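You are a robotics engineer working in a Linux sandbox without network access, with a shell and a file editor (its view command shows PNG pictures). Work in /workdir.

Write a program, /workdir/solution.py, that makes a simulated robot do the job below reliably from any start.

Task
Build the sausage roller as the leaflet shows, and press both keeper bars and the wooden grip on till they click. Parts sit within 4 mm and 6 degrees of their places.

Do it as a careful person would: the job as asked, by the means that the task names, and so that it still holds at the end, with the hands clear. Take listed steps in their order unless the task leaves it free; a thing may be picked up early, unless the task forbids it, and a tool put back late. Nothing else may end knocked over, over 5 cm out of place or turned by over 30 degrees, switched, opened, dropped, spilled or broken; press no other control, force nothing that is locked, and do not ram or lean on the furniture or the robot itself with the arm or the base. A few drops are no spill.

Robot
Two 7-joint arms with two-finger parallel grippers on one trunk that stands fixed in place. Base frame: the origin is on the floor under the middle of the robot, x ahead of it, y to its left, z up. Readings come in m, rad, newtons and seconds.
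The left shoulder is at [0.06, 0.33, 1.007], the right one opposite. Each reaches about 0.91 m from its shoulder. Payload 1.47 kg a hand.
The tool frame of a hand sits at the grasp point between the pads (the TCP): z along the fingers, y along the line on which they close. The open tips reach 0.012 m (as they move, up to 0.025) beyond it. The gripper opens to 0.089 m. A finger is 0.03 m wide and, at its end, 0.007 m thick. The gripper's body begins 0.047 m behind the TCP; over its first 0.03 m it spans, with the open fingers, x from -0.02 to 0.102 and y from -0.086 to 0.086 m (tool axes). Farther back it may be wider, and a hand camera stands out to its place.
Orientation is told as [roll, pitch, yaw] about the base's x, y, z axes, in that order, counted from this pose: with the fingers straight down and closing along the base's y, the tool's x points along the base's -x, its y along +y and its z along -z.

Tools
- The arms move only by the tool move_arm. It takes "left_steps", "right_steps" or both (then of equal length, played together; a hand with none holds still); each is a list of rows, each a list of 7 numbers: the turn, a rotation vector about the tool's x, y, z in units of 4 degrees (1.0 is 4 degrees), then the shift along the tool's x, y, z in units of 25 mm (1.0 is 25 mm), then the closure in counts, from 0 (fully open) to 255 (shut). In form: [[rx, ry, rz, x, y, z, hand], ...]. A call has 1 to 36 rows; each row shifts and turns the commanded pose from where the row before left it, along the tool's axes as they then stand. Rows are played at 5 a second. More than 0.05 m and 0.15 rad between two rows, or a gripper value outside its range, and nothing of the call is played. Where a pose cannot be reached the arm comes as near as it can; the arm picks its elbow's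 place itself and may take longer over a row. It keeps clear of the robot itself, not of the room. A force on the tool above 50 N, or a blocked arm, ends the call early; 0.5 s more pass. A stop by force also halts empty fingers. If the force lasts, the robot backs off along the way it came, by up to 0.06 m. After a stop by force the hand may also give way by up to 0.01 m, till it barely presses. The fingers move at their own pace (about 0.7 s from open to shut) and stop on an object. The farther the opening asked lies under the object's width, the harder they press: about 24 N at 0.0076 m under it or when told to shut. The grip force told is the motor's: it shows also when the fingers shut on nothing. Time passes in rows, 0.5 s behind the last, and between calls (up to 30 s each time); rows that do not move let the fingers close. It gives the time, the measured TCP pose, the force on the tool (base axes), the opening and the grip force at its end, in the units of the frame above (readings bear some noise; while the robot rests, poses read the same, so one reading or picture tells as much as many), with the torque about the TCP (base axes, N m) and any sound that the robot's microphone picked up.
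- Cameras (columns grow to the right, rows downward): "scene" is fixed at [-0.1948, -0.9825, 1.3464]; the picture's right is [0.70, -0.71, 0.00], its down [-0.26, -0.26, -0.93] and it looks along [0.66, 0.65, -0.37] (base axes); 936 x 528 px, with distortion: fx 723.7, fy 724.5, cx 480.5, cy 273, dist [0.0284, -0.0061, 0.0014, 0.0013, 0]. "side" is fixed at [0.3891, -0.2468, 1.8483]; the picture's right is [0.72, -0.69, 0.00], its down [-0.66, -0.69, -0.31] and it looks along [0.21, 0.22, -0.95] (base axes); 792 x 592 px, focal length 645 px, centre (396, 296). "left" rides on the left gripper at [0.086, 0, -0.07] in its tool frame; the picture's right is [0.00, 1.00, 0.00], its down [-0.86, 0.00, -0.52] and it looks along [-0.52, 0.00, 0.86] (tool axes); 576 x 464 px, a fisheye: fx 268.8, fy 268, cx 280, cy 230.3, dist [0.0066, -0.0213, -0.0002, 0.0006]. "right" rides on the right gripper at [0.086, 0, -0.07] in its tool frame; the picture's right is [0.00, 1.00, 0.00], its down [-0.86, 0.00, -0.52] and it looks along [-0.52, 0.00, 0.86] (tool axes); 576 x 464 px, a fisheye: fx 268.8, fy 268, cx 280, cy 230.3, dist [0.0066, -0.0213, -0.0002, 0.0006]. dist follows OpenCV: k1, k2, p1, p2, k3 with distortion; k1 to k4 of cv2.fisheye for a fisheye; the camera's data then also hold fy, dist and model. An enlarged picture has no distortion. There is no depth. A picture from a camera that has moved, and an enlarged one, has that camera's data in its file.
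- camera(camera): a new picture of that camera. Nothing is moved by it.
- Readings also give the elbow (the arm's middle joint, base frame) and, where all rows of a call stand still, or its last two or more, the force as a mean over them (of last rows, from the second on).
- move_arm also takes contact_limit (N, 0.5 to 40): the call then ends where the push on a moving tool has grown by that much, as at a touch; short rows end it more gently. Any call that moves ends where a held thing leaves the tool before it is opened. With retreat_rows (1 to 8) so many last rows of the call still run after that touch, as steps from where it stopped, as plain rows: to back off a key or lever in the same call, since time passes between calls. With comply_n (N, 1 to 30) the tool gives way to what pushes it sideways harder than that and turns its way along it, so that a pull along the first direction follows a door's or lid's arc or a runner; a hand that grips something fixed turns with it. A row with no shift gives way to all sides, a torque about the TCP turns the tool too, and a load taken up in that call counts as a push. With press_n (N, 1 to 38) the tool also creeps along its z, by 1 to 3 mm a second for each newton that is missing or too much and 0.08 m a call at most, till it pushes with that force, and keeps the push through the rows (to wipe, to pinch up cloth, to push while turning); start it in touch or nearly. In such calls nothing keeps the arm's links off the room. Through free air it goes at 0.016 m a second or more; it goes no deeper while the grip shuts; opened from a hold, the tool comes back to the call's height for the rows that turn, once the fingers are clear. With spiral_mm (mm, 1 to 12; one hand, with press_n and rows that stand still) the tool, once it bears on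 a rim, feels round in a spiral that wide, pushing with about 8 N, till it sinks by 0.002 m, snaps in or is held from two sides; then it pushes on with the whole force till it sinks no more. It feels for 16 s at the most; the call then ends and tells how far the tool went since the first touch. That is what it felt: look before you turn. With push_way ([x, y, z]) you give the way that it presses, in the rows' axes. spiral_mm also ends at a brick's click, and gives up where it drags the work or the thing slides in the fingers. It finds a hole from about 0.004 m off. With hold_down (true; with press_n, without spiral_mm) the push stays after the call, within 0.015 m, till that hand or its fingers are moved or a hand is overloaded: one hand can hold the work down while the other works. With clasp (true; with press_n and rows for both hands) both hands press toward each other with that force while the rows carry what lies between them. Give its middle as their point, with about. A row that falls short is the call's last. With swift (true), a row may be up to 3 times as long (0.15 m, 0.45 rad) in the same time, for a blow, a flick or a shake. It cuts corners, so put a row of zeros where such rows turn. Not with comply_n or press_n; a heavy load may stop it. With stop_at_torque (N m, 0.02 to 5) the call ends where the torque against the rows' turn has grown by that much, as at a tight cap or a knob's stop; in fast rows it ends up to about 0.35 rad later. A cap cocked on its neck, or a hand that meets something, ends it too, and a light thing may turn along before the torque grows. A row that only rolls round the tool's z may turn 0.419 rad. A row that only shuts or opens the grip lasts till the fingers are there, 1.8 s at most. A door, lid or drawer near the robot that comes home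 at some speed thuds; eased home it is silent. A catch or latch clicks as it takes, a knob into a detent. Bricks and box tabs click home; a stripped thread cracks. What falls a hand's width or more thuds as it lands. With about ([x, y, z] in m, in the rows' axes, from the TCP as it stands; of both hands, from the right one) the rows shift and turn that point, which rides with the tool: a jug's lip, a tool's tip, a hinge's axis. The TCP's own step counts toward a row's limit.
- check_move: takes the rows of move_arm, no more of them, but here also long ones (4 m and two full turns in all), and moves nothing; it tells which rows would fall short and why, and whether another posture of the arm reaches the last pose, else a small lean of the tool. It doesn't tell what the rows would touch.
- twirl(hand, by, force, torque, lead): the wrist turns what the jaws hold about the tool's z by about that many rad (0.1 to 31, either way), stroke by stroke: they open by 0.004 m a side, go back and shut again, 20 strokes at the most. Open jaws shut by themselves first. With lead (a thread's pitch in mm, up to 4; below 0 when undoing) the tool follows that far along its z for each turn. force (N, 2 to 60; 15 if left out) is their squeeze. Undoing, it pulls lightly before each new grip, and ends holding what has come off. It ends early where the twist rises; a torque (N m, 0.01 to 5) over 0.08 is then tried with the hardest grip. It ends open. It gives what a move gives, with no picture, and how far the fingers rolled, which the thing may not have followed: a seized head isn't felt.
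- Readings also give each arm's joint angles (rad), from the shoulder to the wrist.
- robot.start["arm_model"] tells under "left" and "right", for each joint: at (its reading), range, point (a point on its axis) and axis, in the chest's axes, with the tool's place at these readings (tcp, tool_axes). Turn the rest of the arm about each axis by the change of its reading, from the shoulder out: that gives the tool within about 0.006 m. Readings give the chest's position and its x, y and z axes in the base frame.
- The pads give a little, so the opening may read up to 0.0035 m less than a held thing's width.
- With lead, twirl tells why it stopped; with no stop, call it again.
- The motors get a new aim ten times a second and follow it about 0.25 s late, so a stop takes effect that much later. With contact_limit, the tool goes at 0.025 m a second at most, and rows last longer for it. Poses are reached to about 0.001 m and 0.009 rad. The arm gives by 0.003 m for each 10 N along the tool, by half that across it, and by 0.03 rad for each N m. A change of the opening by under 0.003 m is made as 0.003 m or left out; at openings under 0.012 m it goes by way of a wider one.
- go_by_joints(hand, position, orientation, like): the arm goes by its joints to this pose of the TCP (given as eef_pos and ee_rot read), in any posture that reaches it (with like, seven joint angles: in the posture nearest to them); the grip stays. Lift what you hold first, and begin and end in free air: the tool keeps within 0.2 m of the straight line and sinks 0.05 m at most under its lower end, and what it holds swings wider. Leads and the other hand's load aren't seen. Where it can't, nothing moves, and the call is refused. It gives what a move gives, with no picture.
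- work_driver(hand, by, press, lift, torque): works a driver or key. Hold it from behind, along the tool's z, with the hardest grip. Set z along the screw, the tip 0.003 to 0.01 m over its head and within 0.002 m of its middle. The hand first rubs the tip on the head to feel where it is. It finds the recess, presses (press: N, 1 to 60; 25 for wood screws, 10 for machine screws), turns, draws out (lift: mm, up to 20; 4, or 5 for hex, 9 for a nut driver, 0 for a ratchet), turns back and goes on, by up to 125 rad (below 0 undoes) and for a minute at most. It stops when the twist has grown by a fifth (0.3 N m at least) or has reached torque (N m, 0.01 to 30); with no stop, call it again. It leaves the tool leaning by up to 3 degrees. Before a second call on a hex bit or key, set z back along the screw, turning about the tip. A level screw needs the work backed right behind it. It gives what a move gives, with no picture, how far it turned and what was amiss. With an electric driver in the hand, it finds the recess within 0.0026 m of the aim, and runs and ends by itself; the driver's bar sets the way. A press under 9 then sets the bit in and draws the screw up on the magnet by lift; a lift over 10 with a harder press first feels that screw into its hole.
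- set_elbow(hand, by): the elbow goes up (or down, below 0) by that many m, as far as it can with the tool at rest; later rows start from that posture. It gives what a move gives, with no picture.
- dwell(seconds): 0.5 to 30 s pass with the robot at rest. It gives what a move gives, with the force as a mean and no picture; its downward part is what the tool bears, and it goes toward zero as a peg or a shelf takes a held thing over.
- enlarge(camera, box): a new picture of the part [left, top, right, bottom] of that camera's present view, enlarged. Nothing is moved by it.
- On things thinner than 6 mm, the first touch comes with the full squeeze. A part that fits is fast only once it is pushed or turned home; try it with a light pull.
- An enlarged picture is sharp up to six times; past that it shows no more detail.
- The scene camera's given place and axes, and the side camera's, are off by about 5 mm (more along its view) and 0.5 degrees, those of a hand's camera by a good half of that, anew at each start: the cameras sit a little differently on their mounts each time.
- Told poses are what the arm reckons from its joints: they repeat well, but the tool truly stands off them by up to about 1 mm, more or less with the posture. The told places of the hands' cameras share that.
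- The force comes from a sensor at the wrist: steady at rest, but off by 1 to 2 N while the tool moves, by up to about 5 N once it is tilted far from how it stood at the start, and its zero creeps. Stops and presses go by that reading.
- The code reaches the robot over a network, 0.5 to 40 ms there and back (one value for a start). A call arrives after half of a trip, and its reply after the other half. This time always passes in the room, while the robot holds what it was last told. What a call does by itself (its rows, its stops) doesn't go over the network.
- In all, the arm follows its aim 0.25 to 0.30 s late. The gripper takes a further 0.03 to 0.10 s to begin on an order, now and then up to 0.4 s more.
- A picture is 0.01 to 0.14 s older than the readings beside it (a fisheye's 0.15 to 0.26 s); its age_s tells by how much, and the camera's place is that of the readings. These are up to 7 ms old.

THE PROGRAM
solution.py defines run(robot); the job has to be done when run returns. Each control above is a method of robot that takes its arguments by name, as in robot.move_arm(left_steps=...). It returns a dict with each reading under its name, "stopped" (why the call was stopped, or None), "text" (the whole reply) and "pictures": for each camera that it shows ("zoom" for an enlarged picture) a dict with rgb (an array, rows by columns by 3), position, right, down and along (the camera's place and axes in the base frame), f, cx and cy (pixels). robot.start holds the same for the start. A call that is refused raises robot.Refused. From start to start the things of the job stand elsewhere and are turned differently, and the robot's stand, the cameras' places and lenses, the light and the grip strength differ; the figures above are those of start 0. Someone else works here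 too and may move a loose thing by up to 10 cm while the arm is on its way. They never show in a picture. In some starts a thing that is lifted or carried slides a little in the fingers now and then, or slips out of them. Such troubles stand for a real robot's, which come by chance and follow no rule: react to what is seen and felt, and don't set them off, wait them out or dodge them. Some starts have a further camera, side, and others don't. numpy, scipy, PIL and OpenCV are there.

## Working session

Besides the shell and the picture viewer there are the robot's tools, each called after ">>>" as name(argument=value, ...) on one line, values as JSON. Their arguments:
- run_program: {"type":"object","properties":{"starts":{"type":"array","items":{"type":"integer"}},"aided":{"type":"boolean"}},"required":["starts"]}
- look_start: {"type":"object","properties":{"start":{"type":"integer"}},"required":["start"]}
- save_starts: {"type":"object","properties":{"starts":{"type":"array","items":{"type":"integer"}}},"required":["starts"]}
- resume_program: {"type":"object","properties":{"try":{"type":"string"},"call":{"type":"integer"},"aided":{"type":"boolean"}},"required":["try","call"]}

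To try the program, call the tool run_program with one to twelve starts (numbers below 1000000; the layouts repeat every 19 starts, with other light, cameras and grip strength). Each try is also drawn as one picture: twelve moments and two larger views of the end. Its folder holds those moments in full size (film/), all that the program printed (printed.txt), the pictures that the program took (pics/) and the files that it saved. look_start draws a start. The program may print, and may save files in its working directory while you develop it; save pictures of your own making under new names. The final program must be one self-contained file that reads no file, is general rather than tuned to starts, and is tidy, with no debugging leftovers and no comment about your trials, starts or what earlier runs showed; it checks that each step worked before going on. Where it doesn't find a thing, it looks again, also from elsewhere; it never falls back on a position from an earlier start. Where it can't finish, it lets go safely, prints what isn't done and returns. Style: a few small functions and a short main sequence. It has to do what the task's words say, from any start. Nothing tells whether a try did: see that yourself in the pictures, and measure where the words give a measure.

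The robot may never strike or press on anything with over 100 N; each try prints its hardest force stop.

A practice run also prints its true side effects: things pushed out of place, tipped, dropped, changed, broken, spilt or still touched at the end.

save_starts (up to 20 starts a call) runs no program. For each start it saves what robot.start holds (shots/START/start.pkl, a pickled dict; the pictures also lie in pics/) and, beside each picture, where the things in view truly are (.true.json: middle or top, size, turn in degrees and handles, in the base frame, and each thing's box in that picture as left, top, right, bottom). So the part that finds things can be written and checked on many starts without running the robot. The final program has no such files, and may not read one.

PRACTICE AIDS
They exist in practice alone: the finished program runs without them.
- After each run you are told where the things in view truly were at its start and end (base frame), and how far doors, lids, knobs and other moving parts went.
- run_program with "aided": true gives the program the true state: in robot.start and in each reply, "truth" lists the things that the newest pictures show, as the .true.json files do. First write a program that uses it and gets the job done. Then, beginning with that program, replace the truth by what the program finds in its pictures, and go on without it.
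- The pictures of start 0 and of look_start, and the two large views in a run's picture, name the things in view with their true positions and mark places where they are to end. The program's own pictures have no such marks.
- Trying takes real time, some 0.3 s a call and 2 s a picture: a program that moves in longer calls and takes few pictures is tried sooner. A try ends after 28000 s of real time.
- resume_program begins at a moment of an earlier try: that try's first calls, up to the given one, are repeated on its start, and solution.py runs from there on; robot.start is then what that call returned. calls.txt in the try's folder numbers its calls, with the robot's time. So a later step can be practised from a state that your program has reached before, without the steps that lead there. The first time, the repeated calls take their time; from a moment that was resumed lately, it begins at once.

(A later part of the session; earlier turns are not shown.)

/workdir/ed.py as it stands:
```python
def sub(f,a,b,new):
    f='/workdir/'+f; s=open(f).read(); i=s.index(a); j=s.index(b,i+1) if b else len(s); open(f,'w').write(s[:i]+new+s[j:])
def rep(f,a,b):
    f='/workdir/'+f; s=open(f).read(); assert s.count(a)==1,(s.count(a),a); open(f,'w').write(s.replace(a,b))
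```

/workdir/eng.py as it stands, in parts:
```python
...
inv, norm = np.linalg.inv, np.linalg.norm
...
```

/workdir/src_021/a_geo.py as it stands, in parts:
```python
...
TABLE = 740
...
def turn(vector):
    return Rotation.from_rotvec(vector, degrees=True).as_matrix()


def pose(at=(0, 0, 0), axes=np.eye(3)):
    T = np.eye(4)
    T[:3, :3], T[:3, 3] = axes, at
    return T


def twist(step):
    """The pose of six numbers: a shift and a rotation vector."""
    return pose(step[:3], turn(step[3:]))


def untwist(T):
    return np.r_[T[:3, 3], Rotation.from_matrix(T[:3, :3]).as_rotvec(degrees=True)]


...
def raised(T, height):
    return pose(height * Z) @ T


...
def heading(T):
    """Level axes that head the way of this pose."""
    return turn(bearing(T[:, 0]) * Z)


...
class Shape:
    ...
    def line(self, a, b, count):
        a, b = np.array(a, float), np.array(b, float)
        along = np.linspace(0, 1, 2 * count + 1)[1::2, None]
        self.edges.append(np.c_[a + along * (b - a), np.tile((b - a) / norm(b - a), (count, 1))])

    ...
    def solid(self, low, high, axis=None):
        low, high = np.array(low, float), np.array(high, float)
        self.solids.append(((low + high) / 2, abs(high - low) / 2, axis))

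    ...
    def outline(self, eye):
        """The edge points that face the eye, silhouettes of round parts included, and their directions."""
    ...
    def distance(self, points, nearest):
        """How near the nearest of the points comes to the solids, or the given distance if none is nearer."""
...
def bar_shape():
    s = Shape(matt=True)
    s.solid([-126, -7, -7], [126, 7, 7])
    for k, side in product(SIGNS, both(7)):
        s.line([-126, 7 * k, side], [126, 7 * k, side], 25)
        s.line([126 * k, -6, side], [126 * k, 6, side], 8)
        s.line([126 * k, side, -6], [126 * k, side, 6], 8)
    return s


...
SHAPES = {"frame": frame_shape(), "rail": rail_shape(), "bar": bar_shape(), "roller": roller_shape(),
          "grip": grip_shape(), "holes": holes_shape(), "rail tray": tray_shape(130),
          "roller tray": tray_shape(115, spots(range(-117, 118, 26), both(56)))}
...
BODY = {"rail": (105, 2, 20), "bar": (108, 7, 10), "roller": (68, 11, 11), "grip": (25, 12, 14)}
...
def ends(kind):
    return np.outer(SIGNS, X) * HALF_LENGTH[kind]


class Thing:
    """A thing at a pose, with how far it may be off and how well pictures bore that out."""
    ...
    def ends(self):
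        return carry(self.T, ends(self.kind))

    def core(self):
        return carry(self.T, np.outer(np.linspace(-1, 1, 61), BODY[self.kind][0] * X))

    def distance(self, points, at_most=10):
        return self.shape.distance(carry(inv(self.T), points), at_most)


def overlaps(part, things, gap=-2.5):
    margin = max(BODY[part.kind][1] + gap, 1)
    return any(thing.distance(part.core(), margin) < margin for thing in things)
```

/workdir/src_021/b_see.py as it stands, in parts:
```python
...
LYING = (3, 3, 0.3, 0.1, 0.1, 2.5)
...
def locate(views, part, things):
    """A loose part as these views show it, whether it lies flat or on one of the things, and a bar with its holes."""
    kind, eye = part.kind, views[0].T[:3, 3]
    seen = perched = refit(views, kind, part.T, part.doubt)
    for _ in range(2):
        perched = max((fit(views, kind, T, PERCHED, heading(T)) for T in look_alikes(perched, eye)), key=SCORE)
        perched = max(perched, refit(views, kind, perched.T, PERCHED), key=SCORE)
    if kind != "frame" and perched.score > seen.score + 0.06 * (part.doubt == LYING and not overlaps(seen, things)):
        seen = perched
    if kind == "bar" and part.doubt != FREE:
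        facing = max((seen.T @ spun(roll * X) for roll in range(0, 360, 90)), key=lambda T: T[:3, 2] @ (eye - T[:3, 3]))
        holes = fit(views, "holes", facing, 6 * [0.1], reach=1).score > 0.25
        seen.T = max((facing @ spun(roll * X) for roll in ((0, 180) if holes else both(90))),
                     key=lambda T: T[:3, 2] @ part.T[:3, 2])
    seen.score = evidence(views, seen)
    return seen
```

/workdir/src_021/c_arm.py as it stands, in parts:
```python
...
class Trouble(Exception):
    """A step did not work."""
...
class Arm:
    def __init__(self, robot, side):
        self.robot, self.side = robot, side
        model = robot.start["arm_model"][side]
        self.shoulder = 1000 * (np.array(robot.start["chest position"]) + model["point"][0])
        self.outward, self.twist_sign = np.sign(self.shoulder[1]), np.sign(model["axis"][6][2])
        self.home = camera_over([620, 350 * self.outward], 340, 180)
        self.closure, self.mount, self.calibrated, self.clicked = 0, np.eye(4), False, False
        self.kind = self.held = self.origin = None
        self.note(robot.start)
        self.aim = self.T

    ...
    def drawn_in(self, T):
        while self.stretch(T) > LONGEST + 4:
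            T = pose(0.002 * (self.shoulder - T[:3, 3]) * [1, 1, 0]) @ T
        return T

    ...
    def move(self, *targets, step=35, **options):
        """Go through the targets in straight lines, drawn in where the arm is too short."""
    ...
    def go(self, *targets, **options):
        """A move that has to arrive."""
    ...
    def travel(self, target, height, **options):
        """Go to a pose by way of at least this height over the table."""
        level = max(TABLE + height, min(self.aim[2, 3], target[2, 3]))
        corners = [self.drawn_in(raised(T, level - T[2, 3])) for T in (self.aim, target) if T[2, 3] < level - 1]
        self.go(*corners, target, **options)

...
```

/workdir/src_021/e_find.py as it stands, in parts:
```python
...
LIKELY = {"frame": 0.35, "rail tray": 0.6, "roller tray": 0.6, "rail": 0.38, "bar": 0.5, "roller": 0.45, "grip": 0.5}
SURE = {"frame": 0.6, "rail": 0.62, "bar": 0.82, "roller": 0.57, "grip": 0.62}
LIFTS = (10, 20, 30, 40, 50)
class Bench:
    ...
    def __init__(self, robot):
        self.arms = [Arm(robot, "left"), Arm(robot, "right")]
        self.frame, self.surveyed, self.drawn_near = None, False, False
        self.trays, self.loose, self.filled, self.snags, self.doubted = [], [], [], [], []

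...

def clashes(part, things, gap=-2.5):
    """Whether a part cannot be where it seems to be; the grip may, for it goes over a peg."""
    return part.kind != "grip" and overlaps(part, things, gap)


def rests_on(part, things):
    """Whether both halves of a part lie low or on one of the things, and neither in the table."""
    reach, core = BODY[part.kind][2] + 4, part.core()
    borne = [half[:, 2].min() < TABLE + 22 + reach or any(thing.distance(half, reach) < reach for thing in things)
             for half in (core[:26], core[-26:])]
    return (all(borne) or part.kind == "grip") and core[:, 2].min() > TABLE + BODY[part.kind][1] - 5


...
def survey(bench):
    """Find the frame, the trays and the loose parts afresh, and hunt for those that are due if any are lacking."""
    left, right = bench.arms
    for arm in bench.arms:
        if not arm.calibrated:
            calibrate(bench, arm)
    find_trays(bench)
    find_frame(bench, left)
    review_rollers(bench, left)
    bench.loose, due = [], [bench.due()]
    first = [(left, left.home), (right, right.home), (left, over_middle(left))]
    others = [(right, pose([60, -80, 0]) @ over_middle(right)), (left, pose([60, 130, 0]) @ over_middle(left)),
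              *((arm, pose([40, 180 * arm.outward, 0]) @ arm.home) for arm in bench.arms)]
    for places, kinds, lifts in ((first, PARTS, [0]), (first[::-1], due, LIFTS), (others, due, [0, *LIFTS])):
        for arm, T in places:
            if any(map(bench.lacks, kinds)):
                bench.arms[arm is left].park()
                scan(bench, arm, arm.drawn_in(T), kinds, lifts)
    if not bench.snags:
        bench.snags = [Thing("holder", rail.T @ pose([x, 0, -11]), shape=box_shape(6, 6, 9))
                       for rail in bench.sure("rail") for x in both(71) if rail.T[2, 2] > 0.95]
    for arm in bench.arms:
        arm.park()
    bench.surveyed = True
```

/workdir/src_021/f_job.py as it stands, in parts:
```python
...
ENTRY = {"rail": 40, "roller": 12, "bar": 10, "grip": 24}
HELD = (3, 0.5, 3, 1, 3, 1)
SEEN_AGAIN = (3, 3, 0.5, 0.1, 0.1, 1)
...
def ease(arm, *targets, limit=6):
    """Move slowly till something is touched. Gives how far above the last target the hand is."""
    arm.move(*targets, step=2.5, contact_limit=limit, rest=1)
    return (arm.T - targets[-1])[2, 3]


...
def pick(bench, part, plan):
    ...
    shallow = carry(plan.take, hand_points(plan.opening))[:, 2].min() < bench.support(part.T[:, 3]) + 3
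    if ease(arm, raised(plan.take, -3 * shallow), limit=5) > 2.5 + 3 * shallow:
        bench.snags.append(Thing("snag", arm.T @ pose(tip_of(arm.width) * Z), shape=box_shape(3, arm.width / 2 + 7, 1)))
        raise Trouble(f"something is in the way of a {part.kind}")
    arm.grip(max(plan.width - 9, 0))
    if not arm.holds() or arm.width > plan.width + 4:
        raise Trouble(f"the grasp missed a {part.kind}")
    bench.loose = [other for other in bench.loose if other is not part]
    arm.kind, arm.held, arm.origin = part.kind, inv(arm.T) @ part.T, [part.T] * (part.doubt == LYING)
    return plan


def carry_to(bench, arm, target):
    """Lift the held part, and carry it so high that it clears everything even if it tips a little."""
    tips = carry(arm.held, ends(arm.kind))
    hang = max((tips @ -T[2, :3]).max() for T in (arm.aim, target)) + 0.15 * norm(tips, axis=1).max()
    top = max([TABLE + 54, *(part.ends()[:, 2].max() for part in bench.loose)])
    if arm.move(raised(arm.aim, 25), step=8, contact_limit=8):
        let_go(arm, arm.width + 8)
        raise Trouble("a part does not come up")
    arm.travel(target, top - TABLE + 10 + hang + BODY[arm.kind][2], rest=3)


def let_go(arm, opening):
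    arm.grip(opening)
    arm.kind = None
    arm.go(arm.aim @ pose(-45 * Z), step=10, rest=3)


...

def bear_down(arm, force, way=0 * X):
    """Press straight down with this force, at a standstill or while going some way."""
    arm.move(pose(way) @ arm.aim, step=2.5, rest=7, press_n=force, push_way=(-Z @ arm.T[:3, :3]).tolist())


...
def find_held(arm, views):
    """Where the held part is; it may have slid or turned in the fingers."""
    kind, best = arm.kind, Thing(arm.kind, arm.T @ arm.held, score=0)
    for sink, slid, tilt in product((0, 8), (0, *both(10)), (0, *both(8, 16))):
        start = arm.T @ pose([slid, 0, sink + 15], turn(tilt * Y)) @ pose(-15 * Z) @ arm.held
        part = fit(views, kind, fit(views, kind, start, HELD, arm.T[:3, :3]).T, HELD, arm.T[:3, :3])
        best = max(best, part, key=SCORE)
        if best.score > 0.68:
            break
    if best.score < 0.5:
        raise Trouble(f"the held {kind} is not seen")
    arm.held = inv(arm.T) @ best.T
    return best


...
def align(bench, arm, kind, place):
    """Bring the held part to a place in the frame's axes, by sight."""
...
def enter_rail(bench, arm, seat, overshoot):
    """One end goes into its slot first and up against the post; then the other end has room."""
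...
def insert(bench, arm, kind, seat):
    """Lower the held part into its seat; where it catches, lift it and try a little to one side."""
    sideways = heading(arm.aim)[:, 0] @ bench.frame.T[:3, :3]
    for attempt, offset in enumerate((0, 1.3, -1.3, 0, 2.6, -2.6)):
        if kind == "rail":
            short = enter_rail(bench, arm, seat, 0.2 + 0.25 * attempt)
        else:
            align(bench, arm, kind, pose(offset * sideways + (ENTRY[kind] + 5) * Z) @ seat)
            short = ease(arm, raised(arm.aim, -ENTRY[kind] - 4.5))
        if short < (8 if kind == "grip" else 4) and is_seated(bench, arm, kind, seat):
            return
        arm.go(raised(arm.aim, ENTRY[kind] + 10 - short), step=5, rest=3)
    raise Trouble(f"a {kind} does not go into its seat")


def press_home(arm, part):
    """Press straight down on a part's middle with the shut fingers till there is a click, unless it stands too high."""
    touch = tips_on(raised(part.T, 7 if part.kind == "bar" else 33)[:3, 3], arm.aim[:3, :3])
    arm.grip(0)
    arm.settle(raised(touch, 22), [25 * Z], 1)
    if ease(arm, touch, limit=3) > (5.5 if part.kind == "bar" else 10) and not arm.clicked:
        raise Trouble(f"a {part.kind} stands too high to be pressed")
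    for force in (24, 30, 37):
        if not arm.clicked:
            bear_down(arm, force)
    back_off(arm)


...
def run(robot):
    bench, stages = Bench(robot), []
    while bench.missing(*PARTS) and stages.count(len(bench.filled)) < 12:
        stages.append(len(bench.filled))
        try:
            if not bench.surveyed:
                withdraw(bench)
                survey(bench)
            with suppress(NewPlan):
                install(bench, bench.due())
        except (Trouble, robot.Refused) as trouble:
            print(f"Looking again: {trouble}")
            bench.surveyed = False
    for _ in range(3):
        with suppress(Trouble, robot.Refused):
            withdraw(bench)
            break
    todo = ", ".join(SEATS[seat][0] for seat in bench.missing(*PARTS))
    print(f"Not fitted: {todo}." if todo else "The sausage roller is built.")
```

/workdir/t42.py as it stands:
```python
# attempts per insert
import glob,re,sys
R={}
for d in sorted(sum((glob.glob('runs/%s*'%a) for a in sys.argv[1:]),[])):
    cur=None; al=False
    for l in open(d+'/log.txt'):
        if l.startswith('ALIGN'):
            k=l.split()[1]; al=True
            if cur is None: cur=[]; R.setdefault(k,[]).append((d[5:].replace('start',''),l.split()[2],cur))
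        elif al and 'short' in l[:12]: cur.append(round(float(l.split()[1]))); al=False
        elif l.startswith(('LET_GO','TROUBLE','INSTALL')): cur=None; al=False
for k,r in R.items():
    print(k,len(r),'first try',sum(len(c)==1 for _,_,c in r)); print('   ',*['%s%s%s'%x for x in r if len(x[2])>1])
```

```bash
cd /workdir && cat > p.py <<'EOF'
from ed import *
rep('src/a_geo.py','''        s.line([126 * k, -6, side], [126 * k, 6, side], 8)
        s.line([126 * k, side, -6], [126 * k, side, 6], 8)''','''        s.line([125.6 * k, -6, side], [125.6 * k, 6, side], 8)
        s.line([125.6 * k, side, -6], [125.6 * k, side, 6], 8)''')
rep('src/a_geo.py','''def overlaps(part, things, gap=-2.5):
    margin = max(BODY[part.kind][1] + gap, 1)
    return any(thing.distance(part.core(), margin) < margin for thing in things)
''','''def overlaps(part, things, gap=-2.5):
    margin = max(BODY[part.kind][1] + gap, 1)
    return any(thing.distance(part.core(), margin) < margin for thing in things)


def clashes(part, things, gap=-2.5):
    """Whether a part cannot be where it seems to be; the grip may, for it goes over a peg."""
    return part.kind != "grip" and overlaps(part, things, gap)


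def sunk(part):
    """How deep a part seems to reach into the table."""
    return TABLE + BODY[part.kind][1] - part.core()[:, 2].min()
''')
rep('src/e_find.py','''def clashes(part, things, gap=-2.5):
    """Whether a part cannot be where it seems to be; the grip may, for it goes over a peg."""
    return part.kind != "grip" and overlaps(part, things, gap)


''','')
rep('src/e_find.py','''and core[:, 2].min() > TABLE + BODY[part.kind][1] - 5''','and sunk(part) < 5')
rep('src/b_see.py','''    if kind != "frame" and perched.score > seen.score + 0.06 * (part.doubt == LYING and not overlaps(seen, things)):
        seen = perched
''','''    if kind != "frame" and sunk(perched) < max(sunk(seen), 3):
        margin = (0.15 if kind == "grip" else 0.06) * (part.doubt == LYING and not clashes(seen, things))
        seen = perched if perched.score > seen.score + margin else seen
''')
rep('src/e_find.py','"roller": 0.57, "grip": 0.62}','"roller": 0.57, "grip": 0.6}')
# surveys from varied places
rep('src/e_find.py','''        self.frame, self.surveyed, self.drawn_near = None, False, False
''','''        self.frame, self.surveys, self.surveyed, self.drawn_near = None, 0, False, False
''')
rep('src/e_find.py','''              *((arm, pose([40, 180 * arm.outward, 0]) @ arm.home) for arm in bench.arms)]
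''','''              *((arm, pose([40, 180 * arm.outward, 0]) @ arm.home) for arm in bench.arms)]
    others = [(arm, pose(50 * turn(137 * bench.surveys * Z) @ X) @ T) for arm, T in others]
''')
rep('src/e_find.py','''    bench.surveyed = True
''','''    bench.surveys, bench.surveyed = bench.surveys + 1, True
''')
# held part anchored to the grasp
rep('src/c_arm.py','self.kind = self.held = self.origin = None','self.kind = self.grasp = self.held = self.origin = None')
rep('src/f_job.py','HELD = (3, 0.5, 3, 1, 3, 1)','HELD = (3, 0.5, 3, 0.4, 3, 1)')
rep('src/f_job.py','''    arm.kind, arm.held, arm.origin = part.kind, inv(arm.T) @ part.T, [part.T] * (part.doubt == LYING)
''','''    arm.kind, arm.origin = part.kind, [part.T] * (part.doubt == LYING)
    arm.grasp, arm.held = inv(plan.take) @ part.T, inv(arm.T) @ part.T
''')
rep('src/f_job.py','''    """Where the held part is; it may have slid or turned in the fingers."""
    kind, best = arm.kind, Thing(arm.kind, arm.T @ arm.held, score=0)
''','''    """Where the held part is; it may have slid or turned in the fingers, but only along their pads."""
    held = twist(untwist(arm.held @ inv(arm.grasp)) * [1, 0, 1, 0, 1, 0]) @ arm.grasp
    kind, best = arm.kind, Thing(arm.kind, arm.T @ held, score=0)
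''')
rep('src/f_job.py','@ pose(-15 * Z) @ arm.held\n','@ pose(-15 * Z) @ held\n')
# careful last descent
sub('src/f_job.py','''    top = max([TABLE + 54''','def let_go','''    top = max([TABLE + 54, *(part.ends()[:, 2].max() for part in bench.loose)]) + 10 + hang + BODY[arm.kind][2]
    if stopped := arm.move(raised(arm.aim, 25), step=8, contact_limit=8):
        let_go(arm, arm.width + 8)
        raise Trouble(f"a part did not come up ({stopped})")
    arm.travel(arm.drawn_in(raised(target, max(top - target[2, 3], 0))), top - TABLE, rest=1)
    arm.go(target, step=10, contact_limit=8, rest=3)


''')
rep('src/f_job.py','''    arm.go(arm.aim @ pose(-45 * Z), step=10, rest=3)
''','''    arm.move(arm.aim @ pose(-45 * Z), step=10, rest=3)
''')
rep('src/f_job.py','''def bear_down(arm, force, way=0 * X):
    """Press straight down with this force, at a standstill or while going some way."""
    arm.move(pose(way) @ arm.aim, step=2.5, rest=7, press_n=force, push_way=(-Z @ arm.T[:3, :3]).tolist())
''','''def bear_down(arm, force, way=0 * X, **options):
    """Press straight down with this force, at a standstill or while going some way."""
    arm.move(pose(way) @ arm.aim, step=2.5, rest=7, press_n=force, push_way=(-Z @ arm.T[:3, :3]).tolist(), **options)
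''')
rep('src/f_job.py','''    for force in (24, 30, 37):
        if not arm.clicked:
            bear_down(arm, force)
''','''    for force in (24, 30, 35):
        if not arm.clicked:
            bear_down(arm, force, comply_n=3)
''')
sub('src/f_job.py','''    sideways = heading(arm.aim)[:, 0]''','''        if short < (8 if''','''    sideways = heading(arm.aim)[:, int(kind == "rail")] @ bench.frame.T[:3, :3]
    for attempt, offset in enumerate((0, 0, -1.2, 1.2, -2, 2) if kind == "rail" else (0, -1.3, 1.3, 0, -2.6, 2.6)):
        place = pose(offset * sideways) @ seat
        if kind == "rail":
            short = enter_rail(bench, arm, place, 0.7 if attempt else 0.2)
        else:
            align(bench, arm, kind, raised(place, ENTRY[kind] + 5))
            short = ease(arm, raised(arm.aim, -ENTRY[kind] - 4.5))
''')
rep('src/f_job.py','stages.count(len(bench.filled)) < 12','stages.count(len(bench.filled)) < 14')
EOF
python p.py && awk 'length>120{print FILENAME": "FNR}' src/*.py; grep -n "^def way_out" -A18 src/f_job.py | tail -6; cat dev_drop.py | head -40
```

```text
src/f_job.py: 200
199-                plan = plan_transfer(bench.arms, moved, moved.T, others, limit=min(best[0] - toll - distance / 20, 20))
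200-                cost = plan.cost + distance / 20 if plan else 40 + abs(moved.T[0, 3] - 640) / 20 - min(distance, 50) / 20
201-                best = min(best, (cost + toll, distance * way), key=lambda option: option[0])
202-    return best[1]
203-
204-


# ---- injected drops
DROP = {"rail": 0.5, "roller": 0.3, "bar": 0.5, "grip": 0.3}
_rng = [None]; _drops = {}
_carry_to = carry_to
def carry_to(bench, arm, target):
    if _rng[0] is None: _rng[0] = np.random.default_rng(int(abs(arm.robot.start['pictures']['left']['rgb'].sum())) + 1)
    rng = _rng[0]
    if rng.random() > DROP[arm.kind] or _drops.get(arm.kind, 0) >= 2: return _carry_to(bench, arm, target)
    _drops[arm.kind] = _drops.get(arm.kind, 0) + 1
    travel, play = arm.travel, arm.play
    def play2(poses, rest=0, **o):
        arm.play = play
        k = int(len(poses) * rng.uniform(0.1, 1) ** 0.8); k = max(min(k, len(poses) - 2, 32), 1)
        ps = [arm.aim, *poses[:k + 3]]
        steps = [untwist(inv(a) @ b) for a, b in zip(ps, ps[1:])]
        rows = [[*(s[3:] / 4).tolist(), *(s[:3] / 25).tolist(), arm.closure if i < k else max(0, (89.9 - arm.width - 7) / 0.352)] for i, s in enumerate(steps)]
        arm.note(arm.robot.move_arm(**{arm.side + '_steps': rows})); arm.aim = arm.T
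        play([], rest=2)
        raise Trouble('INJECTED DROP of a ' + arm.kind)
    def travel2(*a, **k):
        arm.travel = travel; arm.play = play2
        return travel(*a, **k)
    arm.travel = travel2
    _carry_to(bench, arm, target)
```

```bash
cd /workdir && cat > p.py <<'EOF'
from ed import *
rep('src/f_job.py','''                cost = plan.cost + distance / 20 if plan else 40 + abs(moved.T[0, 3] - 640) / 20 - min(distance, 50) / 20
''','''                cost = plan.cost + distance / 20 if plan else 40 + (abs(moved.T[0, 3] - 640) - min(distance, 50)) / 20
''')
EOF
python p.py && awk 'length>120{print FILENAME": "FNR}' src/*.py; ./build.sh dev
```

```text
1555 solution.py
```

>>> run_program(starts=[38,39,41,42,43,45,46,47], aided=true)

```text
start 38: the program ran to its end; ended at 597 s after 409 calls; force stops 0; side effects: none; picture: runs/023_start38/film.png
truly, at the start (base frame, m): sausage roller frame middle [0.663, 0.014, 0.767], turned -101.0 degrees; notched side rail middle [0.64, 0.432, 0.764], turned 0.0 degrees; notched side rail middle [0.64, 0.387, 0.764], turned 0.0 degrees; steel roller middle [0.559, -0.356, 0.755], turned -82.0 degrees; steel roller middle [0.611, -0.349, 0.755], turned -82.0 degrees; steel roller middle [0.662, -0.341, 0.755], turned -82.0 degrees; steel roller middle [0.714, -0.334, 0.755], turned -82.0 degrees; steel roller middle [0.852, -0.415, 0.751], turned 78.0 degrees; black keeper bar middle [0.64, 0.342, 0.751], turned -90.0 degrees; black keeper bar middle [0.641, 0.297, 0.751], turned -90.0 degrees; wooden roller grip middle [0.618, 0.235, 0.758], turned 168.0 degrees; roller rail tray middle [0.64, 0.339, 0.751], turned -90.0 degrees; roller tray middle [0.662, -0.341, 0.747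], turned -82.0 degrees
truly, at the end (base frame, m): sausage roller frame middle [0.663, 0.014, 0.767], turned -101.0 degrees; notched side rail middle [0.653, -0.041, 0.765], turned -11.0 degrees; notched side rail middle [0.683, 0.12, 0.765], turned -11.0 degrees; steel roller middle [0.747, 0.025, 0.776], turned 80.0 degrees; steel roller middle [0.707, 0.032, 0.776], turned 80.0 degrees; steel roller middle [0.668, 0.04, 0.776], turned 80.0 degrees; steel roller middle [0.628, 0.048, 0.776], turned 80.0 degrees; steel roller middle [0.589, 0.054, 0.776], turned 80.0 degrees; black keeper bar middle [0.653, -0.041, 0.792], turned -101.0 degrees; black keeper bar middle [0.683, 0.12, 0.792], turned -101.0 degrees; wooden roller grip middle [0.644, -0.088, 0.779], turned 3.0 degrees; roller rail tray middle [0.64, 0.337, 0.751], turned -90.0 degrees; roller tray middle [0.658, -0.342, 0.747], turned -82.0 degrees
The sausage roller is built.
calls 409 cpu 153

start 39: the program ran to its end; ended at 1620 s after 1185 calls; force stops 0; side effects: none; picture: runs/023_start39/film.png
truly, at the start (base frame, m): sausage roller frame middle [0.651, 0.014, 0.767], turned 3.0 degrees; notched side rail middle [0.677, 0.405, 0.764], turned 1.0 degrees; notched side rail middle [0.678, 0.36, 0.764], turned 1.0 degrees; steel roller middle [0.556, -0.29, 0.755], turned -94.0 degrees; steel roller middle [0.608, -0.285, 0.755], turned -94.0 degrees; steel roller middle [0.66, -0.288, 0.755], turned -94.0 degrees; steel roller middle [0.712, -0.292, 0.755], turned -94.0 degrees; steel roller middle [0.882, -0.391, 0.751], turned 78.0 degrees; black keeper bar middle [0.678, 0.315, 0.751], turned -89.0 degrees; black keeper bar middle [0.679, 0.27,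 0.751], turned -89.0 degrees; wooden roller grip middle [0.642, 0.207, 0.758], turned -13.0 degrees; roller tray middle [0.66, -0.288, 0.747], turned -94.0 degrees; roller rail tray middle [0.678, 0.312, 0.751], turned -89.0 degrees
truly, at the end (base frame, m): sausage roller frame middle [0.651, 0.014, 0.767], turned 3.0 degrees; notched side rail middle [0.708, 0.017, 0.765], turned -87.0 degrees; notched side rail middle [0.544, 0.009, 0.765], turned -87.0 degrees; steel roller middle [0.622, 0.093, 0.776], turned -177.0 degrees; steel roller middle [0.624, 0.053, 0.776], turned -177.0 degrees; steel roller middle [0.626, 0.012, 0.776], turned -177.0 degrees; steel roller middle [0.629, -0.027, 0.776], turned -177.0 degrees; steel roller middle [0.63, -0.067, 0.776], turned 3.0 degrees; black keeper bar middle [0.698, 0.314, 0.756], turned -89.0 degrees; black keeper bar middle [0.709, -0.008, 0.797], turned -177.0 degrees; wooden roller grip middle [0.643, 0.209, 0.757], turned 65.0 degrees; roller tray middle [0.657, -0.288, 0.747], turned -95.0 degrees; roller rail tray middle [0.678, 0.31, 0.751], turned -89.0 degrees
Looking again: a bar does not go into its seat
Looking again: a bar does not go into its seat
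Looking again: a bar does not go into its seat
Looking again: a bar does not go into its seat
Looking again: a bar does not go into its seat
Not fitted: bar, bar, grip.
calls 1185 cpu 893

start 41: the program ran to its end; ended at 1650 s after 1102 calls; force stops 0; side effects: none; picture: runs/023_start41/film.png
truly, at the start (base frame, m): sausage roller frame middle [0.66, -0.001, 0.767], turned 4.0 degrees; notched side rail middle [0.663, 0.425, 0.764], turned 4.0 degrees; notched side rail middle [0.666, 0.38, 0.764], turned 4.0 degrees; steel roller middle [0.558, -0.327, 0.755], turned -94.0 degrees; steel roller middle [0.61, -0.331, 0.755], turned -94.0 degrees; steel roller middle [0.662, -0.335, 0.755], turned -94.0 degrees; steel roller middle [0.714, -0.339, 0.755], turned -94.0 degrees; steel roller middle [0.765, -0.342, 0.755], turned -94.0 degrees; black keeper bar middle [0.669, 0.335, 0.751], turned -86.0 degrees; black keeper bar middle [0.672, 0.29, 0.751], turned -86.0 degrees; wooden roller grip middle [0.577, 0.229, 0.758], turned 27.0 degrees; roller rail tray middle [0.67, 0.332, 0.751], turned -86.0 degrees
truly, at the end (base frame, m): sausage roller frame middle [0.66, -0.001, 0.767], turned 4.0 degrees; notched side rail middle [0.716, 0.003, 0.765], turned -86.0 degrees; notched side rail middle [0.552, -0.009, 0.765], turned -86.0 degrees; steel roller middle [0.628, 0.077, 0.776], turned -176.0 degrees; steel roller middle [0.631, 0.037, 0.776], turned -176.0 degrees; steel roller middle [0.634, -0.003, 0.776], turned -176.0 degrees; steel roller middle [0.638, -0.042, 0.776], turned -176.0 degrees; steel roller middle [0.641, -0.082, 0.776], turned -176.0 degrees; black keeper bar middle [0.716, 0.003, 0.792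], turned -176.0 degrees; black keeper bar middle [0.552, -0.009, 0.792], turned -176.0 degrees; wooden roller grip middle [0.764, 0.007, 0.779], turned 90.0 degrees; roller tray middle [0.66, -0.334, 0.747], turned -94.0 degrees; roller rail tray middle [0.67, 0.332, 0.751], turned -86.0 degrees
Looking again: a bar does not go into its seat
The sausage roller is built.
calls 1102 cpu 493

start 42: the program ran to its end; ended at 1805 s after 1242 calls; force stops 0; side effects: none; picture: runs/023_start42/film.png
truly, at the start (base frame, m): sausage roller frame middle [0.665, -0.051, 0.767], turned -94.0 degrees; notched side rail middle [0.668, 0.383, 0.764], turned -1.0 degrees; notched side rail middle [0.668, 0.338, 0.764], turned -1.0 degrees; steel roller middle [0.558, -0.352, 0.755], turned -84.0 degrees; steel roller middle [0.61, -0.346, 0.755], turned -84.0 degrees; steel roller middle [0.662, -0.34, 0.755], turned -84.0 degrees; steel roller middle [0.713, -0.334, 0.755], turned -84.0 degrees; steel roller middle [0.765, -0.328, 0.755], turned -84.0 degrees; black keeper bar middle [0.667, 0.293, 0.751], turned -91.0 degrees; black keeper bar middle [0.667, 0.248, 0.751], turned -91.0 degrees; wooden roller grip middle [0.703, 0.195, 0.758], turned 138.0 degrees; roller tray middle [0.662, -0.34, 0.747], turned -84.0 degrees; roller rail tray middle [0.667, 0.29, 0.751], turned -91.0 degrees
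truly, at the end (base frame, m): sausage roller frame middle [0.665, -0.051, 0.767], turned -94.0 degrees; notched side rail middle [0.671, 0.056, 0.765], turned -4.0 degrees; notched side rail middle [0.661, -0.108, 0.765], turned -4.0 degrees; steel roller middle [0.747, -0.031, 0.776], turned 86.0 degrees; steel roller middle [0.707, -0.028, 0.776], turned 86.0 degrees; steel roller middle [0.667, -0.025, 0.776], turned 86.0 degrees; steel roller middle [0.627, -0.022, 0.776], turned 86.0 degrees; steel roller middle [0.587, -0.021, 0.776], turned 86.0 degrees; black keeper bar middle [0.661, -0.108, 0.792], turned -94.0 degrees; black keeper bar middle [0.672, 0.056, 0.792], turned -94.0 degrees; wooden roller grip middle [0.658, -0.155, 0.779], turned -5.0 degrees; roller tray middle [0.66, -0.341, 0.747], turned -83.0 degrees; roller rail tray middle [0.667, 0.288, 0.751], turned -90.0 degrees
Looking again: the left arm did not arrive (None)
Looking again: the right arm did not arrive (None)
Looking again: a bar does not go into its seat
Looking again: a bar stands too high to be pressed
The sausage roller is built.
calls 1242 cpu 583

start 43: the program ran to its end; ended at 1454 s after 1203 calls; force stops 0; side effects: none; picture: runs/023_start43/film.png
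truly, at the start (base frame, m): sausage roller frame middle [0.714, 0.001, 0.767], turned 84.0 degrees; notched side rail middle [0.701, 0.389, 0.764], turned 4.0 degrees; notched side rail middle [0.704, 0.344, 0.764], turned 4.0 degrees; steel roller middle [0.607, -0.276, 0.755], turned -92.0 degrees; steel roller middle [0.659, -0.277, 0.755], turned -92.0 degrees; steel roller middle [0.711, -0.279, 0.755], turned -92.0 degrees; steel roller middle [0.763, -0.281, 0.755], turned -92.0 degrees; steel roller middle [0.815, -0.283, 0.755], turned -92.0 degrees; black keeper bar middle [0.707, 0.299, 0.751], turned -86.0 degrees; black keeper bar middle [0.71, 0.254, 0.751], turned -86.0 degrees; wooden roller grip middle [0.605, 0.206, 0.758], turned 33.0 degrees
truly, at the end (base frame, m): sausage roller frame middle [0.733, 0.005, 0.767], turned 88.0 degrees; notched side rail middle [0.729, -0.103, 0.765], turned -2.0 degrees; notched side rail middle [0.735, 0.061, 0.765], turned -2.0 degrees; steel roller middle [0.812, -0.023, 0.776], turned -92.0 degrees; steel roller middle [0.772, -0.022, 0.776], turned -92.0 degrees; steel roller middle [0.732, -0.02, 0.776], turned -92.0 degrees; steel roller middle [0.692, -0.019, 0.776], turned -92.0 degrees; steel roller middle [0.652, -0.017, 0.776], turned -92.0 degrees; black keeper bar middle [0.728, 0.299, 0.756], turned -86.0 degrees; black keeper bar middle [0.743, -0.3, 0.756], turned -90.0 degrees; wooden roller grip middle [0.608, 0.206, 0.757], turned 34.0 degrees; roller rail tray middle [0.707, 0.295, 0.751], turned -86.0 degrees; roller tray middle [0.713, -0.278, 0.747], turned -93.0 degrees
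Looking again: a bar does not go into its seat
Looking again: a bar cannot be grasped
Looking again: a bar does not go into its seat
Looking again: a bar does not go into its seat
Looking again: a bar does not go into its seat
Looking again: the right arm did not arrive (None)
Looking again: the frame is not where it was seen
Not fitted: bar, bar, grip.
calls 1203 cpu 466

start 45: the program ran to its end; ended at 894 s after 689 calls; force stops 0; side effects: none; picture: runs/023_start45/film.png
truly, at the start (base frame, m): sausage roller frame middle [0.636, 0.041, 0.767], turned 3.0 degrees; notched side rail middle [0.663, 0.443, 0.764], turned 4.0 degrees; notched side rail middle [0.666, 0.398, 0.764], turned 4.0 degrees; steel roller middle [0.569, -0.264, 0.755], turned -88.0 degrees; steel roller middle [0.621, -0.262, 0.755], turned -88.0 degrees; steel roller middle [0.673, -0.261, 0.755], turned -88.0 degrees; steel roller middle [0.725, -0.259, 0.755], turned -88.0 degrees; steel roller middle [0.777, -0.258, 0.755], turned -88.0 degrees; black keeper bar middle [0.669, 0.353, 0.751], turned -86.0 degrees; black keeper bar middle [0.672, 0.308, 0.751], turned -86.0 degrees; wooden roller grip middle [0.714, 0.26, 0.758], turned -126.0 degrees; roller rail tray middle [0.669, 0.35, 0.751], turned -86.0 degrees; roller tray middle [0.674, -0.261, 0.747], turned -88.0 degrees
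truly, at the end (base frame, m): sausage roller frame middle [0.636, 0.041, 0.767], turned 3.0 degrees; notched side rail middle [0.693, 0.043, 0.765], turned -87.0 degrees; notched side rail middle [0.529, 0.036, 0.765], turned -87.0 degrees; steel roller middle [0.608, 0.12, 0.776], turned -177.0 degrees; steel roller middle [0.61, 0.079, 0.776], turned -177.0 degrees; steel roller middle [0.611, 0.04, 0.776], turned -177.0 degrees; steel roller middle [0.614, 0.0, 0.776], turned -177.0 degrees; steel roller middle [0.615, -0.04, 0.776], turned -177.0 degrees; black keeper bar middle [0.693, 0.044, 0.792], turned -177.0 degrees; black keeper bar middle [0.529, 0.036, 0.792], turned -177.0 degrees; wooden roller grip middle [0.741, 0.046, 0.779], turned -133.0 degrees; roller rail tray middle [0.669, 0.349, 0.751], turned -86.0 degrees; roller tray middle [0.672, -0.261, 0.747], turned -89.0 degrees
Looking again: a bar does not go into its seat
Looking again: a bar does not go into its seat
The sausage roller is built.
calls 689 cpu 219

start 46: the program ran to its end; ended at 1188 s after 689 calls; force stops 0; side effects: none; picture: runs/023_start46/film.png
truly, at the start (base frame, m): sausage roller frame middle [0.654, -0.016, 0.767], turned 89.0 degrees; notched side rail middle [0.68, 0.403, 0.764], turned 0.0 degrees; notched side rail middle [0.68, 0.358, 0.764], turned 0.0 degrees; steel roller middle [0.568, -0.315, 0.755], turned -89.0 degrees; steel roller middle [0.62, -0.313, 0.755], turned -89.0 degrees; steel roller middle [0.672, -0.312, 0.755], turned -89.0 degrees; steel roller middle [0.724, -0.311, 0.755], turned -89.0 degrees; steel roller middle [0.776, -0.31, 0.755], turned -89.0 degrees; black keeper bar middle [0.68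, 0.313, 0.751], turned -90.0 degrees; black keeper bar middle [0.68, 0.268, 0.751], turned -90.0 degrees; wooden roller grip middle [0.519, 0.184, 0.753], turned 172.0 degrees
truly, at the end (base frame, m): sausage roller frame middle [0.654, -0.016, 0.767], turned 89.0 degrees; notched side rail middle [0.652, -0.123, 0.765], turned -1.0 degrees; notched side rail middle [0.655, 0.041, 0.765], turned -1.0 degrees; steel roller middle [0.734, -0.043, 0.776], turned -91.0 degrees; steel roller middle [0.694, -0.042, 0.776], turned -91.0 degrees; steel roller middle [0.654, -0.04, 0.776], turned -91.0 degrees; steel roller middle [0.614, -0.04, 0.776], turned -91.0 degrees; steel roller middle [0.574, -0.039, 0.776], turned -91.0 degrees; black keeper bar middle [0.685, 0.324, 0.751], turned -90.0 degrees; black keeper bar middle [0.675, -0.124, 0.797], turned 179.0 degrees; wooden roller grip middle [0.519, 0.184, 0.753], turned 172.0 degrees; roller tray middle [0.673, -0.312, 0.747], turned -89.0 degrees; roller rail tray middle [0.68, 0.31, 0.751], turned -90.0 degrees
Looking again: a bar did not stay in its seat
Looking again: a bar is not where it was seen
Looking again: a part did not come up (stopped in row 4 (left hand): the held thing left the tool; the commanded pose is now the measured one)
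Looking again: the right arm did not arrive (None)
Looking again: the left arm did not arrive (None)
Looking again: the left arm did not arrive (None)
Not fitted: bar, bar, grip.
calls 689 cpu 533

start 47: the program ran to its end; ended at 1945 s after 1300 calls; force stops 0; side effects: none; picture: runs/023_start47/film.png
truly, at the start (base frame, m): sausage roller frame middle [0.669, -0.015, 0.767], turned -87.0 degrees; notched side rail middle [0.664, 0.4, 0.764], turned 2.0 degrees; notched side rail middle [0.666, 0.355, 0.764], turned 2.0 degrees; steel roller middle [0.572, -0.323, 0.755], turned -88.0 degrees; steel roller middle [0.624, -0.321, 0.755], turned -88.0 degrees; steel roller middle [0.676, -0.32, 0.755], turned -88.0 degrees; steel roller middle [0.728, -0.318, 0.755], turned -88.0 degrees; steel roller middle [0.778, -0.289, 0.756], turned 91.0 degrees; black keeper bar middle [0.668, 0.31, 0.751], turned -88.0 degrees; black keeper bar middle [0.67, 0.265, 0.751], turned -88.0 degrees; wooden roller grip middle [0.724, 0.204, 0.758], turned -174.0 degrees; roller rail tray middle [0.668, 0.307, 0.751], turned -88.0 degrees; roller tray middle [0.676, -0.32, 0.747], turned -88.0 degrees
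truly, at the end (base frame, m): sausage roller frame middle [0.667, -0.014, 0.767], turned -88.0 degrees; notched side rail middle [0.669, -0.07, 0.765], turned 2.0 degrees; notched side rail middle [0.662, 0.094, 0.765], turned 2.0 degrees; steel roller middle [0.746, 0.016, 0.776], turned 92.0 degrees; steel roller middle [0.706, 0.013, 0.776], turned 92.0 degrees; steel roller middle [0.665, 0.011, 0.776], turned 92.0 degrees; steel roller middle [0.626, 0.011, 0.776], turned 92.0 degrees; steel roller middle [0.586, 0.01, 0.776], turned 92.0 degrees; black keeper bar middle [0.669, -0.07, 0.792], turned -88.0 degrees; black keeper bar middle [0.689, -0.325, 0.756], turned -90.0 degrees; wooden roller grip middle [0.725, 0.199, 0.757], turned -96.0 degrees; roller tray middle [0.676, -0.319, 0.747], turned -88.0 degrees; roller rail tray middle [0.668, 0.307, 0.751], turned -88.0 degrees; sausage roller leaflet middle [0.93, 0.0, 0.873], turned -90.0 degrees
Looking again: a bar does not go into its seat
Looking again: a bar did not stay in its seat
Looking again: a bar is not where it was seen
Looking again: a bar does not go into its seat
Looking again: a bar does not go into its seat
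EXC RuntimeError('too many calls')
calls 1301 cpu 688
```

```bash
cd /workdir; python t42.py 023; for s in 39 43 45 46; do echo "== $s"; python sm.py 023_start$s | cut -c1-130 | head -22; done
```

```text
rail 16 first try 16
   
roller 40 first try 40
   
bar 49 first try 3
    023_38#265[5, 1] 023_38#310[7, 5, 2] 023_39#333[10, 9, 4, 5, 7, 5] 023_39#451[10, 9, 9, 9, 9, 4] 023_39#555[8, 6, 9, 9, 9, 8] 023_39#670[10, 10, 9, 9, 8, 5] 023_39#805[6, 4] 023_39#893[8, 6, 3] 023_39#976[9, 9, 10, 9, 9, 5] 023_39#1075[8, 9, 5, 5, 4, 4] 023_41#298[8, 4] 023_41#379[7, 8, 6, 2] 023_41#508[7, 6, 5, 5, 5, -1] 023_41#603[8, 8, 5, 3] 023_41#748[8, 7, 9, 8, 9, 10] 023_41#845[8, 8, 3] 023_41#976[8, 6, 9, 9, 1] 023_42#259[7, 7, 6, 6, 6] 023_42#406[10, 10, 5, 6, 11] 023_42#580[8, 9, 7, 10, 7, 8] 023_42#702[9, 8, 3] 023_42#782[7, 1] 023_42#866[6, 0] 023_42#961[5, 5, 5, 6, 7, 4] 023_43#250[8, 6, 10, 5, 4, 8] 023_43#410[9, 8, 9, 4] 023_43#599[10, 7, 12, 14, 11, 14] 023_43#741[10, 8, 11, 11, 13, 11] 023_43#878[9, 8, 7, 8, 10, 7] 023_43#1017[10, 9, 11, 6, 14] 023_45#274[7, 6, 7, 6, 6, 7] 023_45#386[7, 7, 7, 6, 6, 6] 023_45#496[6, 0] 023_45#541[8, 8, 9, 7, 0] 023_46#287[7, 7, 4] 023_47#265[6, 4, 3] 023_47#378[9, 8, 10, 8, 8, 9] 023_47#480[8, 8, 7, 4] 023_47#618[8, 5, 3] 023_47#755[6, 7, 6, 7, 0] 023_47#927[8, 8, 3] 023_47#1099[8, 8, 8, 9, 8, 9] 023_47#1198[9, 8, 8, 8, 7, 5]
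grip 4 first try 4
   
== 39
  #42 LOOSE 0 10
   PICK rail(677,404,763|0,0,0) #48 T(677,405,764|y1 t0)
   SHIFT roller(880,-393,750|0,0,77) #220
   SLIDE roller(880,-393,750|0,0,77) #220
  #252 LOOSE 6 4
   SHIFT roller(906,-403,750|0,0,77) #254
   SLIDE roller(906,-403,750|0,0,77) #254
  #290 LOOSE 6 4
#413 a bar does not go into its seat
   SET_DOWN #415
  #433 LOOSE 7 3 bar(706,313,762|86,5,-0)0.93P
   PICK bar(706,313,762|86,5,-0) #437 T(698,314,756|y-89 t2)
#438 a bar cannot be grasped
   PICK bar(677,268,751|0,0,0) #441 T(679,269,751|y-89 t0)
#521 a bar does not go into its seat
   SET_DOWN #523
  #541 LOOSE 7 3 bar(708,312,755|88,3,0)0.91P
   PICK bar(689,268,751|0,0,0) #545 T(689,269,751|y-89 t0)
#636 a bar does not go into its seat
   SET_DOWN #638
  #656 LOOSE 7 3
   PICK bar(685,274,750|0,0,-0) #660 T(686,275,751|y-90 t0)
== 43
  #39 LOOSE 0 10
   PICK rail(700,388,763|0,0,3) #45 T(701,389,764|y4 t0)
#376 a bar does not go into its seat
   SET_DOWN #378
  #396 LOOSE 7 3 bar(732,298,751|1,0,3)0.94P
   PICK bar(708,252,751|0,0,3) #400 T(710,253,751|y-86 t0)
   PRESS_HOME bar(701,-106,791|0,0,173) #479
   SHIFT bar(701,-106,791|-180,0,173) #486
#487 a bar cannot be grasped
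   PICK bar(718,-111,797|93,0,173) #490 T(718,-110,797|y-96 t2)
#491 a bar cannot be grasped
   PICK bar(740,-113,794|95,-4,173) #494 T(718,-110,797|y-96 t2)
   HAND_OVER #503
   PICK bar(630,-113,847|44,-2,-178) #509 T(618,-117,853|y-91 t44)
#514 a bar cannot be grasped
   SET_DOWN #521
  #566 LOOSE 7 3 bar(731,298,752|0,0,3)0.93P bar(686,-303,772|81,-1,-0)0.83P
   PICK bar(686,-303,772|81,-1,-0) #569 T(708,-298,751|y-90 t0)
#574 a bar cannot be grasped
   PICK bar(702,-299,749|-2,-3,0) #577 T(708,-298,751|y-90 t0)
#578 a bar cannot be grasped
   PICK bar(686,-300,750|84,-2,0) #581 T(708,-298,751|y-90 t0)
== 45
  #41 LOOSE 0 10 roller(673,-261,751|5,-1,91)0.72P
   PICK rail(662,442,763|0,0,3) #47 T(663,443,764|y4 t0)
#352 a bar does not go into its seat
   SET_DOWN #354
  #372 LOOSE 7 3
   PICK bar(671,306,750|0,0,3) #376 T(672,307,751|y-86 t0)
#462 a bar does not go into its seat
   SET_DOWN #464
  #482 LOOSE 7 3
   PICK bar(672,351,751|0,0,4) #486 T(674,352,751|y-86 t0)
   PRESS_HOME bar(692,43,791|0,0,92) #526
   PRESS_HOME bar(529,36,791|0,0,92) #636
   HAND_OVER #647
   PRESS_HOME grip(740,44,777|-50,-90,53) #678
== 46
  #39 LOOSE 0 10
   PICK rail(677,404,763|0,0,0) #45 T(680,403,764|y0 t0)
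#256 a bar cannot be grasped
   PICK bar(672,269,751|90,0,0) #259 T(680,268,751|y-90 t0)
   HAND_OVER #266
   PICK bar(639,200,851|45,0,-0) #272 T(647,199,850|y-90 t45)
#350 a bar did not stay in its seat
  #383 LOOSE 7 3
   PICK bar(675,314,750|0,0,0) #383 T(680,313,751|y-90 t0)
#384 a bar cannot be grasped
   PICK bar(669,314,750|89,0,0) #387 T(680,313,751|y-90 t0)
#388 a bar cannot be grasped
   SHIFT bar(671,313,749|177,-1,0) #391
   PICK bar(671,313,749|177,-1,0) #391 T(680,313,751|y-90 t0)
#392 a bar is not where it was seen
  #426 LOOSE 7 3
   PICK bar(677,313,751|0,0,0) #426 T(680,313,751|y-90 t0)
#427 a bar cannot be grasped
   PICK bar(672,314,750|90,0,0) #430 T(680,313,751|y-90 t0)
   HAND_OVER #437
#440 a part did not come up (stopped in row 4 (left hand): the held thing left the tool; the commanded pose
  #470 LOOSE 7 3
```

```bash
cd /workdir && python - <<'EOF'
from dv import *
p,w=SHAPES['bar'].outline(np.array([65.,3,110])); print(len(p),(abs(w[:,0])<0.5).sum())
EOF
cat > p.py <<'EOF'
from ed import *
rep('src/a_geo.py','s.solid([-126, -7, -7], [126, 7, 7])','s.solid([-125.6, -7, -7], [125.6, 7, 7])')
rep('src/a_geo.py','s.line([-126, 7 * k, side], [126, 7 * k, side], 25)','s.line([-125, 7 * k, side], [125, 7 * k, side], 25)')
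EOF
python p.py; python - <<'EOF'
from dv import *
p,w=SHAPES['bar'].outline(np.array([65.,3,110])); print(len(p),(abs(w[:,0])<0.5).sum())
EOF
export OMP_NUM_THREADS=1; python t44.py bar 023 > tmp/o1.txt & python t44.py bar 020 021 > tmp/o2.txt; wait; grep -v ' t[0-9][0-9]' tmp/o1.txt | cut -c1-120 | tail -42; tail -6 tmp/o2.txt
```

```text
62 12
70 20
023_38 265 t1 nominal [-0.9 -4.2] free [-1.  -3.1] 0.84 dtilt 0.4 pin [ 0.2 -4.2] 0.81
023_38 310 t1 nominal [-2.4 -0.4] free [-1.8 -2.4] 0.83 dtilt 1.0 pin [-1.8 -0.4] 0.84
023_39 333 t0 nominal [-0.8  0. ] free [ 0.2 -1. ] 0.85 dtilt 0.5 pin [0.1 0. ] 0.85
023_39 451 t0 nominal [-1.3  0.7] free [0.1 0.1] 0.80 dtilt 0.6 pin [0.5 0.7] 0.81
023_39 555 t2 nominal [-1.8  0.6] free [ 0.2 -0.6] 0.79 dtilt 0.1 pin [-0.5  0.6] 0.78
023_39 670 t0 nominal [-0.5  1.7] free [1.2 0. ] 0.86 dtilt -0.2 pin [-0.1  1.7] 0.85
023_41 379 t2 nominal [ 1.1 -3. ] free [-0.7 -2.4] 0.80 dtilt 0.3 pin [ 0.3 -3. ] 0.80
023_41 603 t0 nominal [1.5 0. ] free [ 0.4 -0.1] 0.82 dtilt -0.2 pin [0.1 0. ] 0.81
023_41 976 t2 nominal [-2.7 -0.5] free [-2.7 -1. ] 0.75 dtilt 0.5 pin [-2.7 -0.5] 0.75
023_42 259 t0 nominal [-2.5  0.7] free [ 0.4 -0.7] 0.82 dtilt 0.8 pin [0.5 0.7] 0.82
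023_42 702 t2 nominal [-3.  -0.9] free [ 0.1 -1.5] 0.82 dtilt 0.8 pin [ 0.7 -0.9] 0.81
023_42 782 t0 nominal [-1.1 -0.7] free [-0.2 -2.5] 0.82 dtilt 1.3 pin [ 0.1 -0.7] 0.83
023_42 961 t3 nominal [15.3 -4. ] free [15.2 -0.6] 0.84 dtilt 2.4 pin [15.3 -4. ] 0.71
023_42 1164 t3 nominal [0.7 0.8] free [ 0.6 -1.6] 0.79 dtilt -2.1 pin [0.5 0.8] 0.67
023_43 250 t0 nominal [0.3 0.3] free [-0.1 -1.3] 0.86 dtilt 0.1 pin [-1.1  0.3] 0.84
023_43 410 t0 nominal [-2.5  0.5] free [0.7 0.3] 0.76 dtilt -0.2 pin [0.2 0.5] 0.76
023_43 599 t4 nominal [-5.9  0.2] free [-6.1  0.3] 0.73 dtilt -0.7 pin [-6.9  0.2] 0.71
023_43 741 t2 nominal [-1.8 -0.7] free [-0.  -1.5] 0.84 dtilt 0.3 pin [-0.1 -0.7] 0.83
023_43 878 t1 nominal [-5.4 -5.2] free [-9.4 -1.7] 0.74 dtilt 0.4 pin [-3.5 -5.2] 0.63
023_43 1017 t1 nominal [-1.1 -1.2] free [ 0.3 -1.4] 0.81 dtilt 0.6 pin [ 0.9 -1.2] 0.84
023_43 1158 t1 nominal [ 2.4 -0.7] free [-0.3 -0.9] 0.82 dtilt 0.7 pin [ 0.4 -0.7] 0.84
023_45 274 t1 nominal [-0.8  1.1] free [ 0.2 -1.7] 0.89 dtilt 0.8 pin [-0.5  1.1] 0.85
023_45 386 t0 nominal [-2.3  0. ] free [ 0.1 -1.7] 0.85 dtilt 0.9 pin [0.2 0. ] 0.83
023_45 496 t0 nominal [-1.9  0. ] free [-0.2 -0.9] 0.81 dtilt 0.2 pin [-0.5  0. ] 0.81
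023_45 541 t0 nominal [-2.8  0.3] free [-0.1 -1.5] 0.84 dtilt 1.0 pin [-0.   0.3] 0.82
023_46 573 t2 nominal [ 0.3 -1.2] free [-0.4  3. ] 0.78 dtilt -1.1 pin [ 0.9 -1.2] 0.73
023_46 627 t1 nominal [-1.4  0.5] free [-4.2  5.1] 0.84 dtilt 0.6 pin [-0.7  0.5] 0.60
023_47 265 t0 nominal [-2.3 -0.5] free [-0.2 -1.6] 0.85 dtilt 0.7 pin [-0.  -0.5] 0.85
023_47 480 t0 nominal [-0.8 -0.1] free [-0.1 -0.7] 0.85 dtilt 0.9 pin [ 0.6 -0.1] 0.82
023_47 618 t1 nominal [-1.6 -2.5] free [-0.1 -1. ] 0.81 dtilt 0.6 pin [ 1.5 -2.5] 0.79
023_47 878 t2 nominal [-0.6 -1.3] free [-0.6 -1.9] 0.82 dtilt 0.1 pin [-0.6 -1.3] 0.80
023_47 927 t2 nominal [-2.8 -2.1] free [-0.4 -1.6] 0.81 dtilt 0.6 pin [ 0.7 -2.1] 0.81
mean [[-0.72 -0.45]
 [-0.22 -0.73]
 [ 0.15 -0.45]] sd [[3.5  2.03]
 [3.44 1.69]
 [3.07 2.03]]
021_32 848 t1 nominal [-0.6  0.2] free [ 0.2 -1.7] 0.89 dtilt 0.7 pin [-0.2  0.2] 0.86
mean [[-0.49 -0.44]
 [-0.32 -1.8 ]
 [-0.32 -0.44]] sd [[0.82 1.48]
 [1.12 1.3 ]
 [1.04 1.48]]
```

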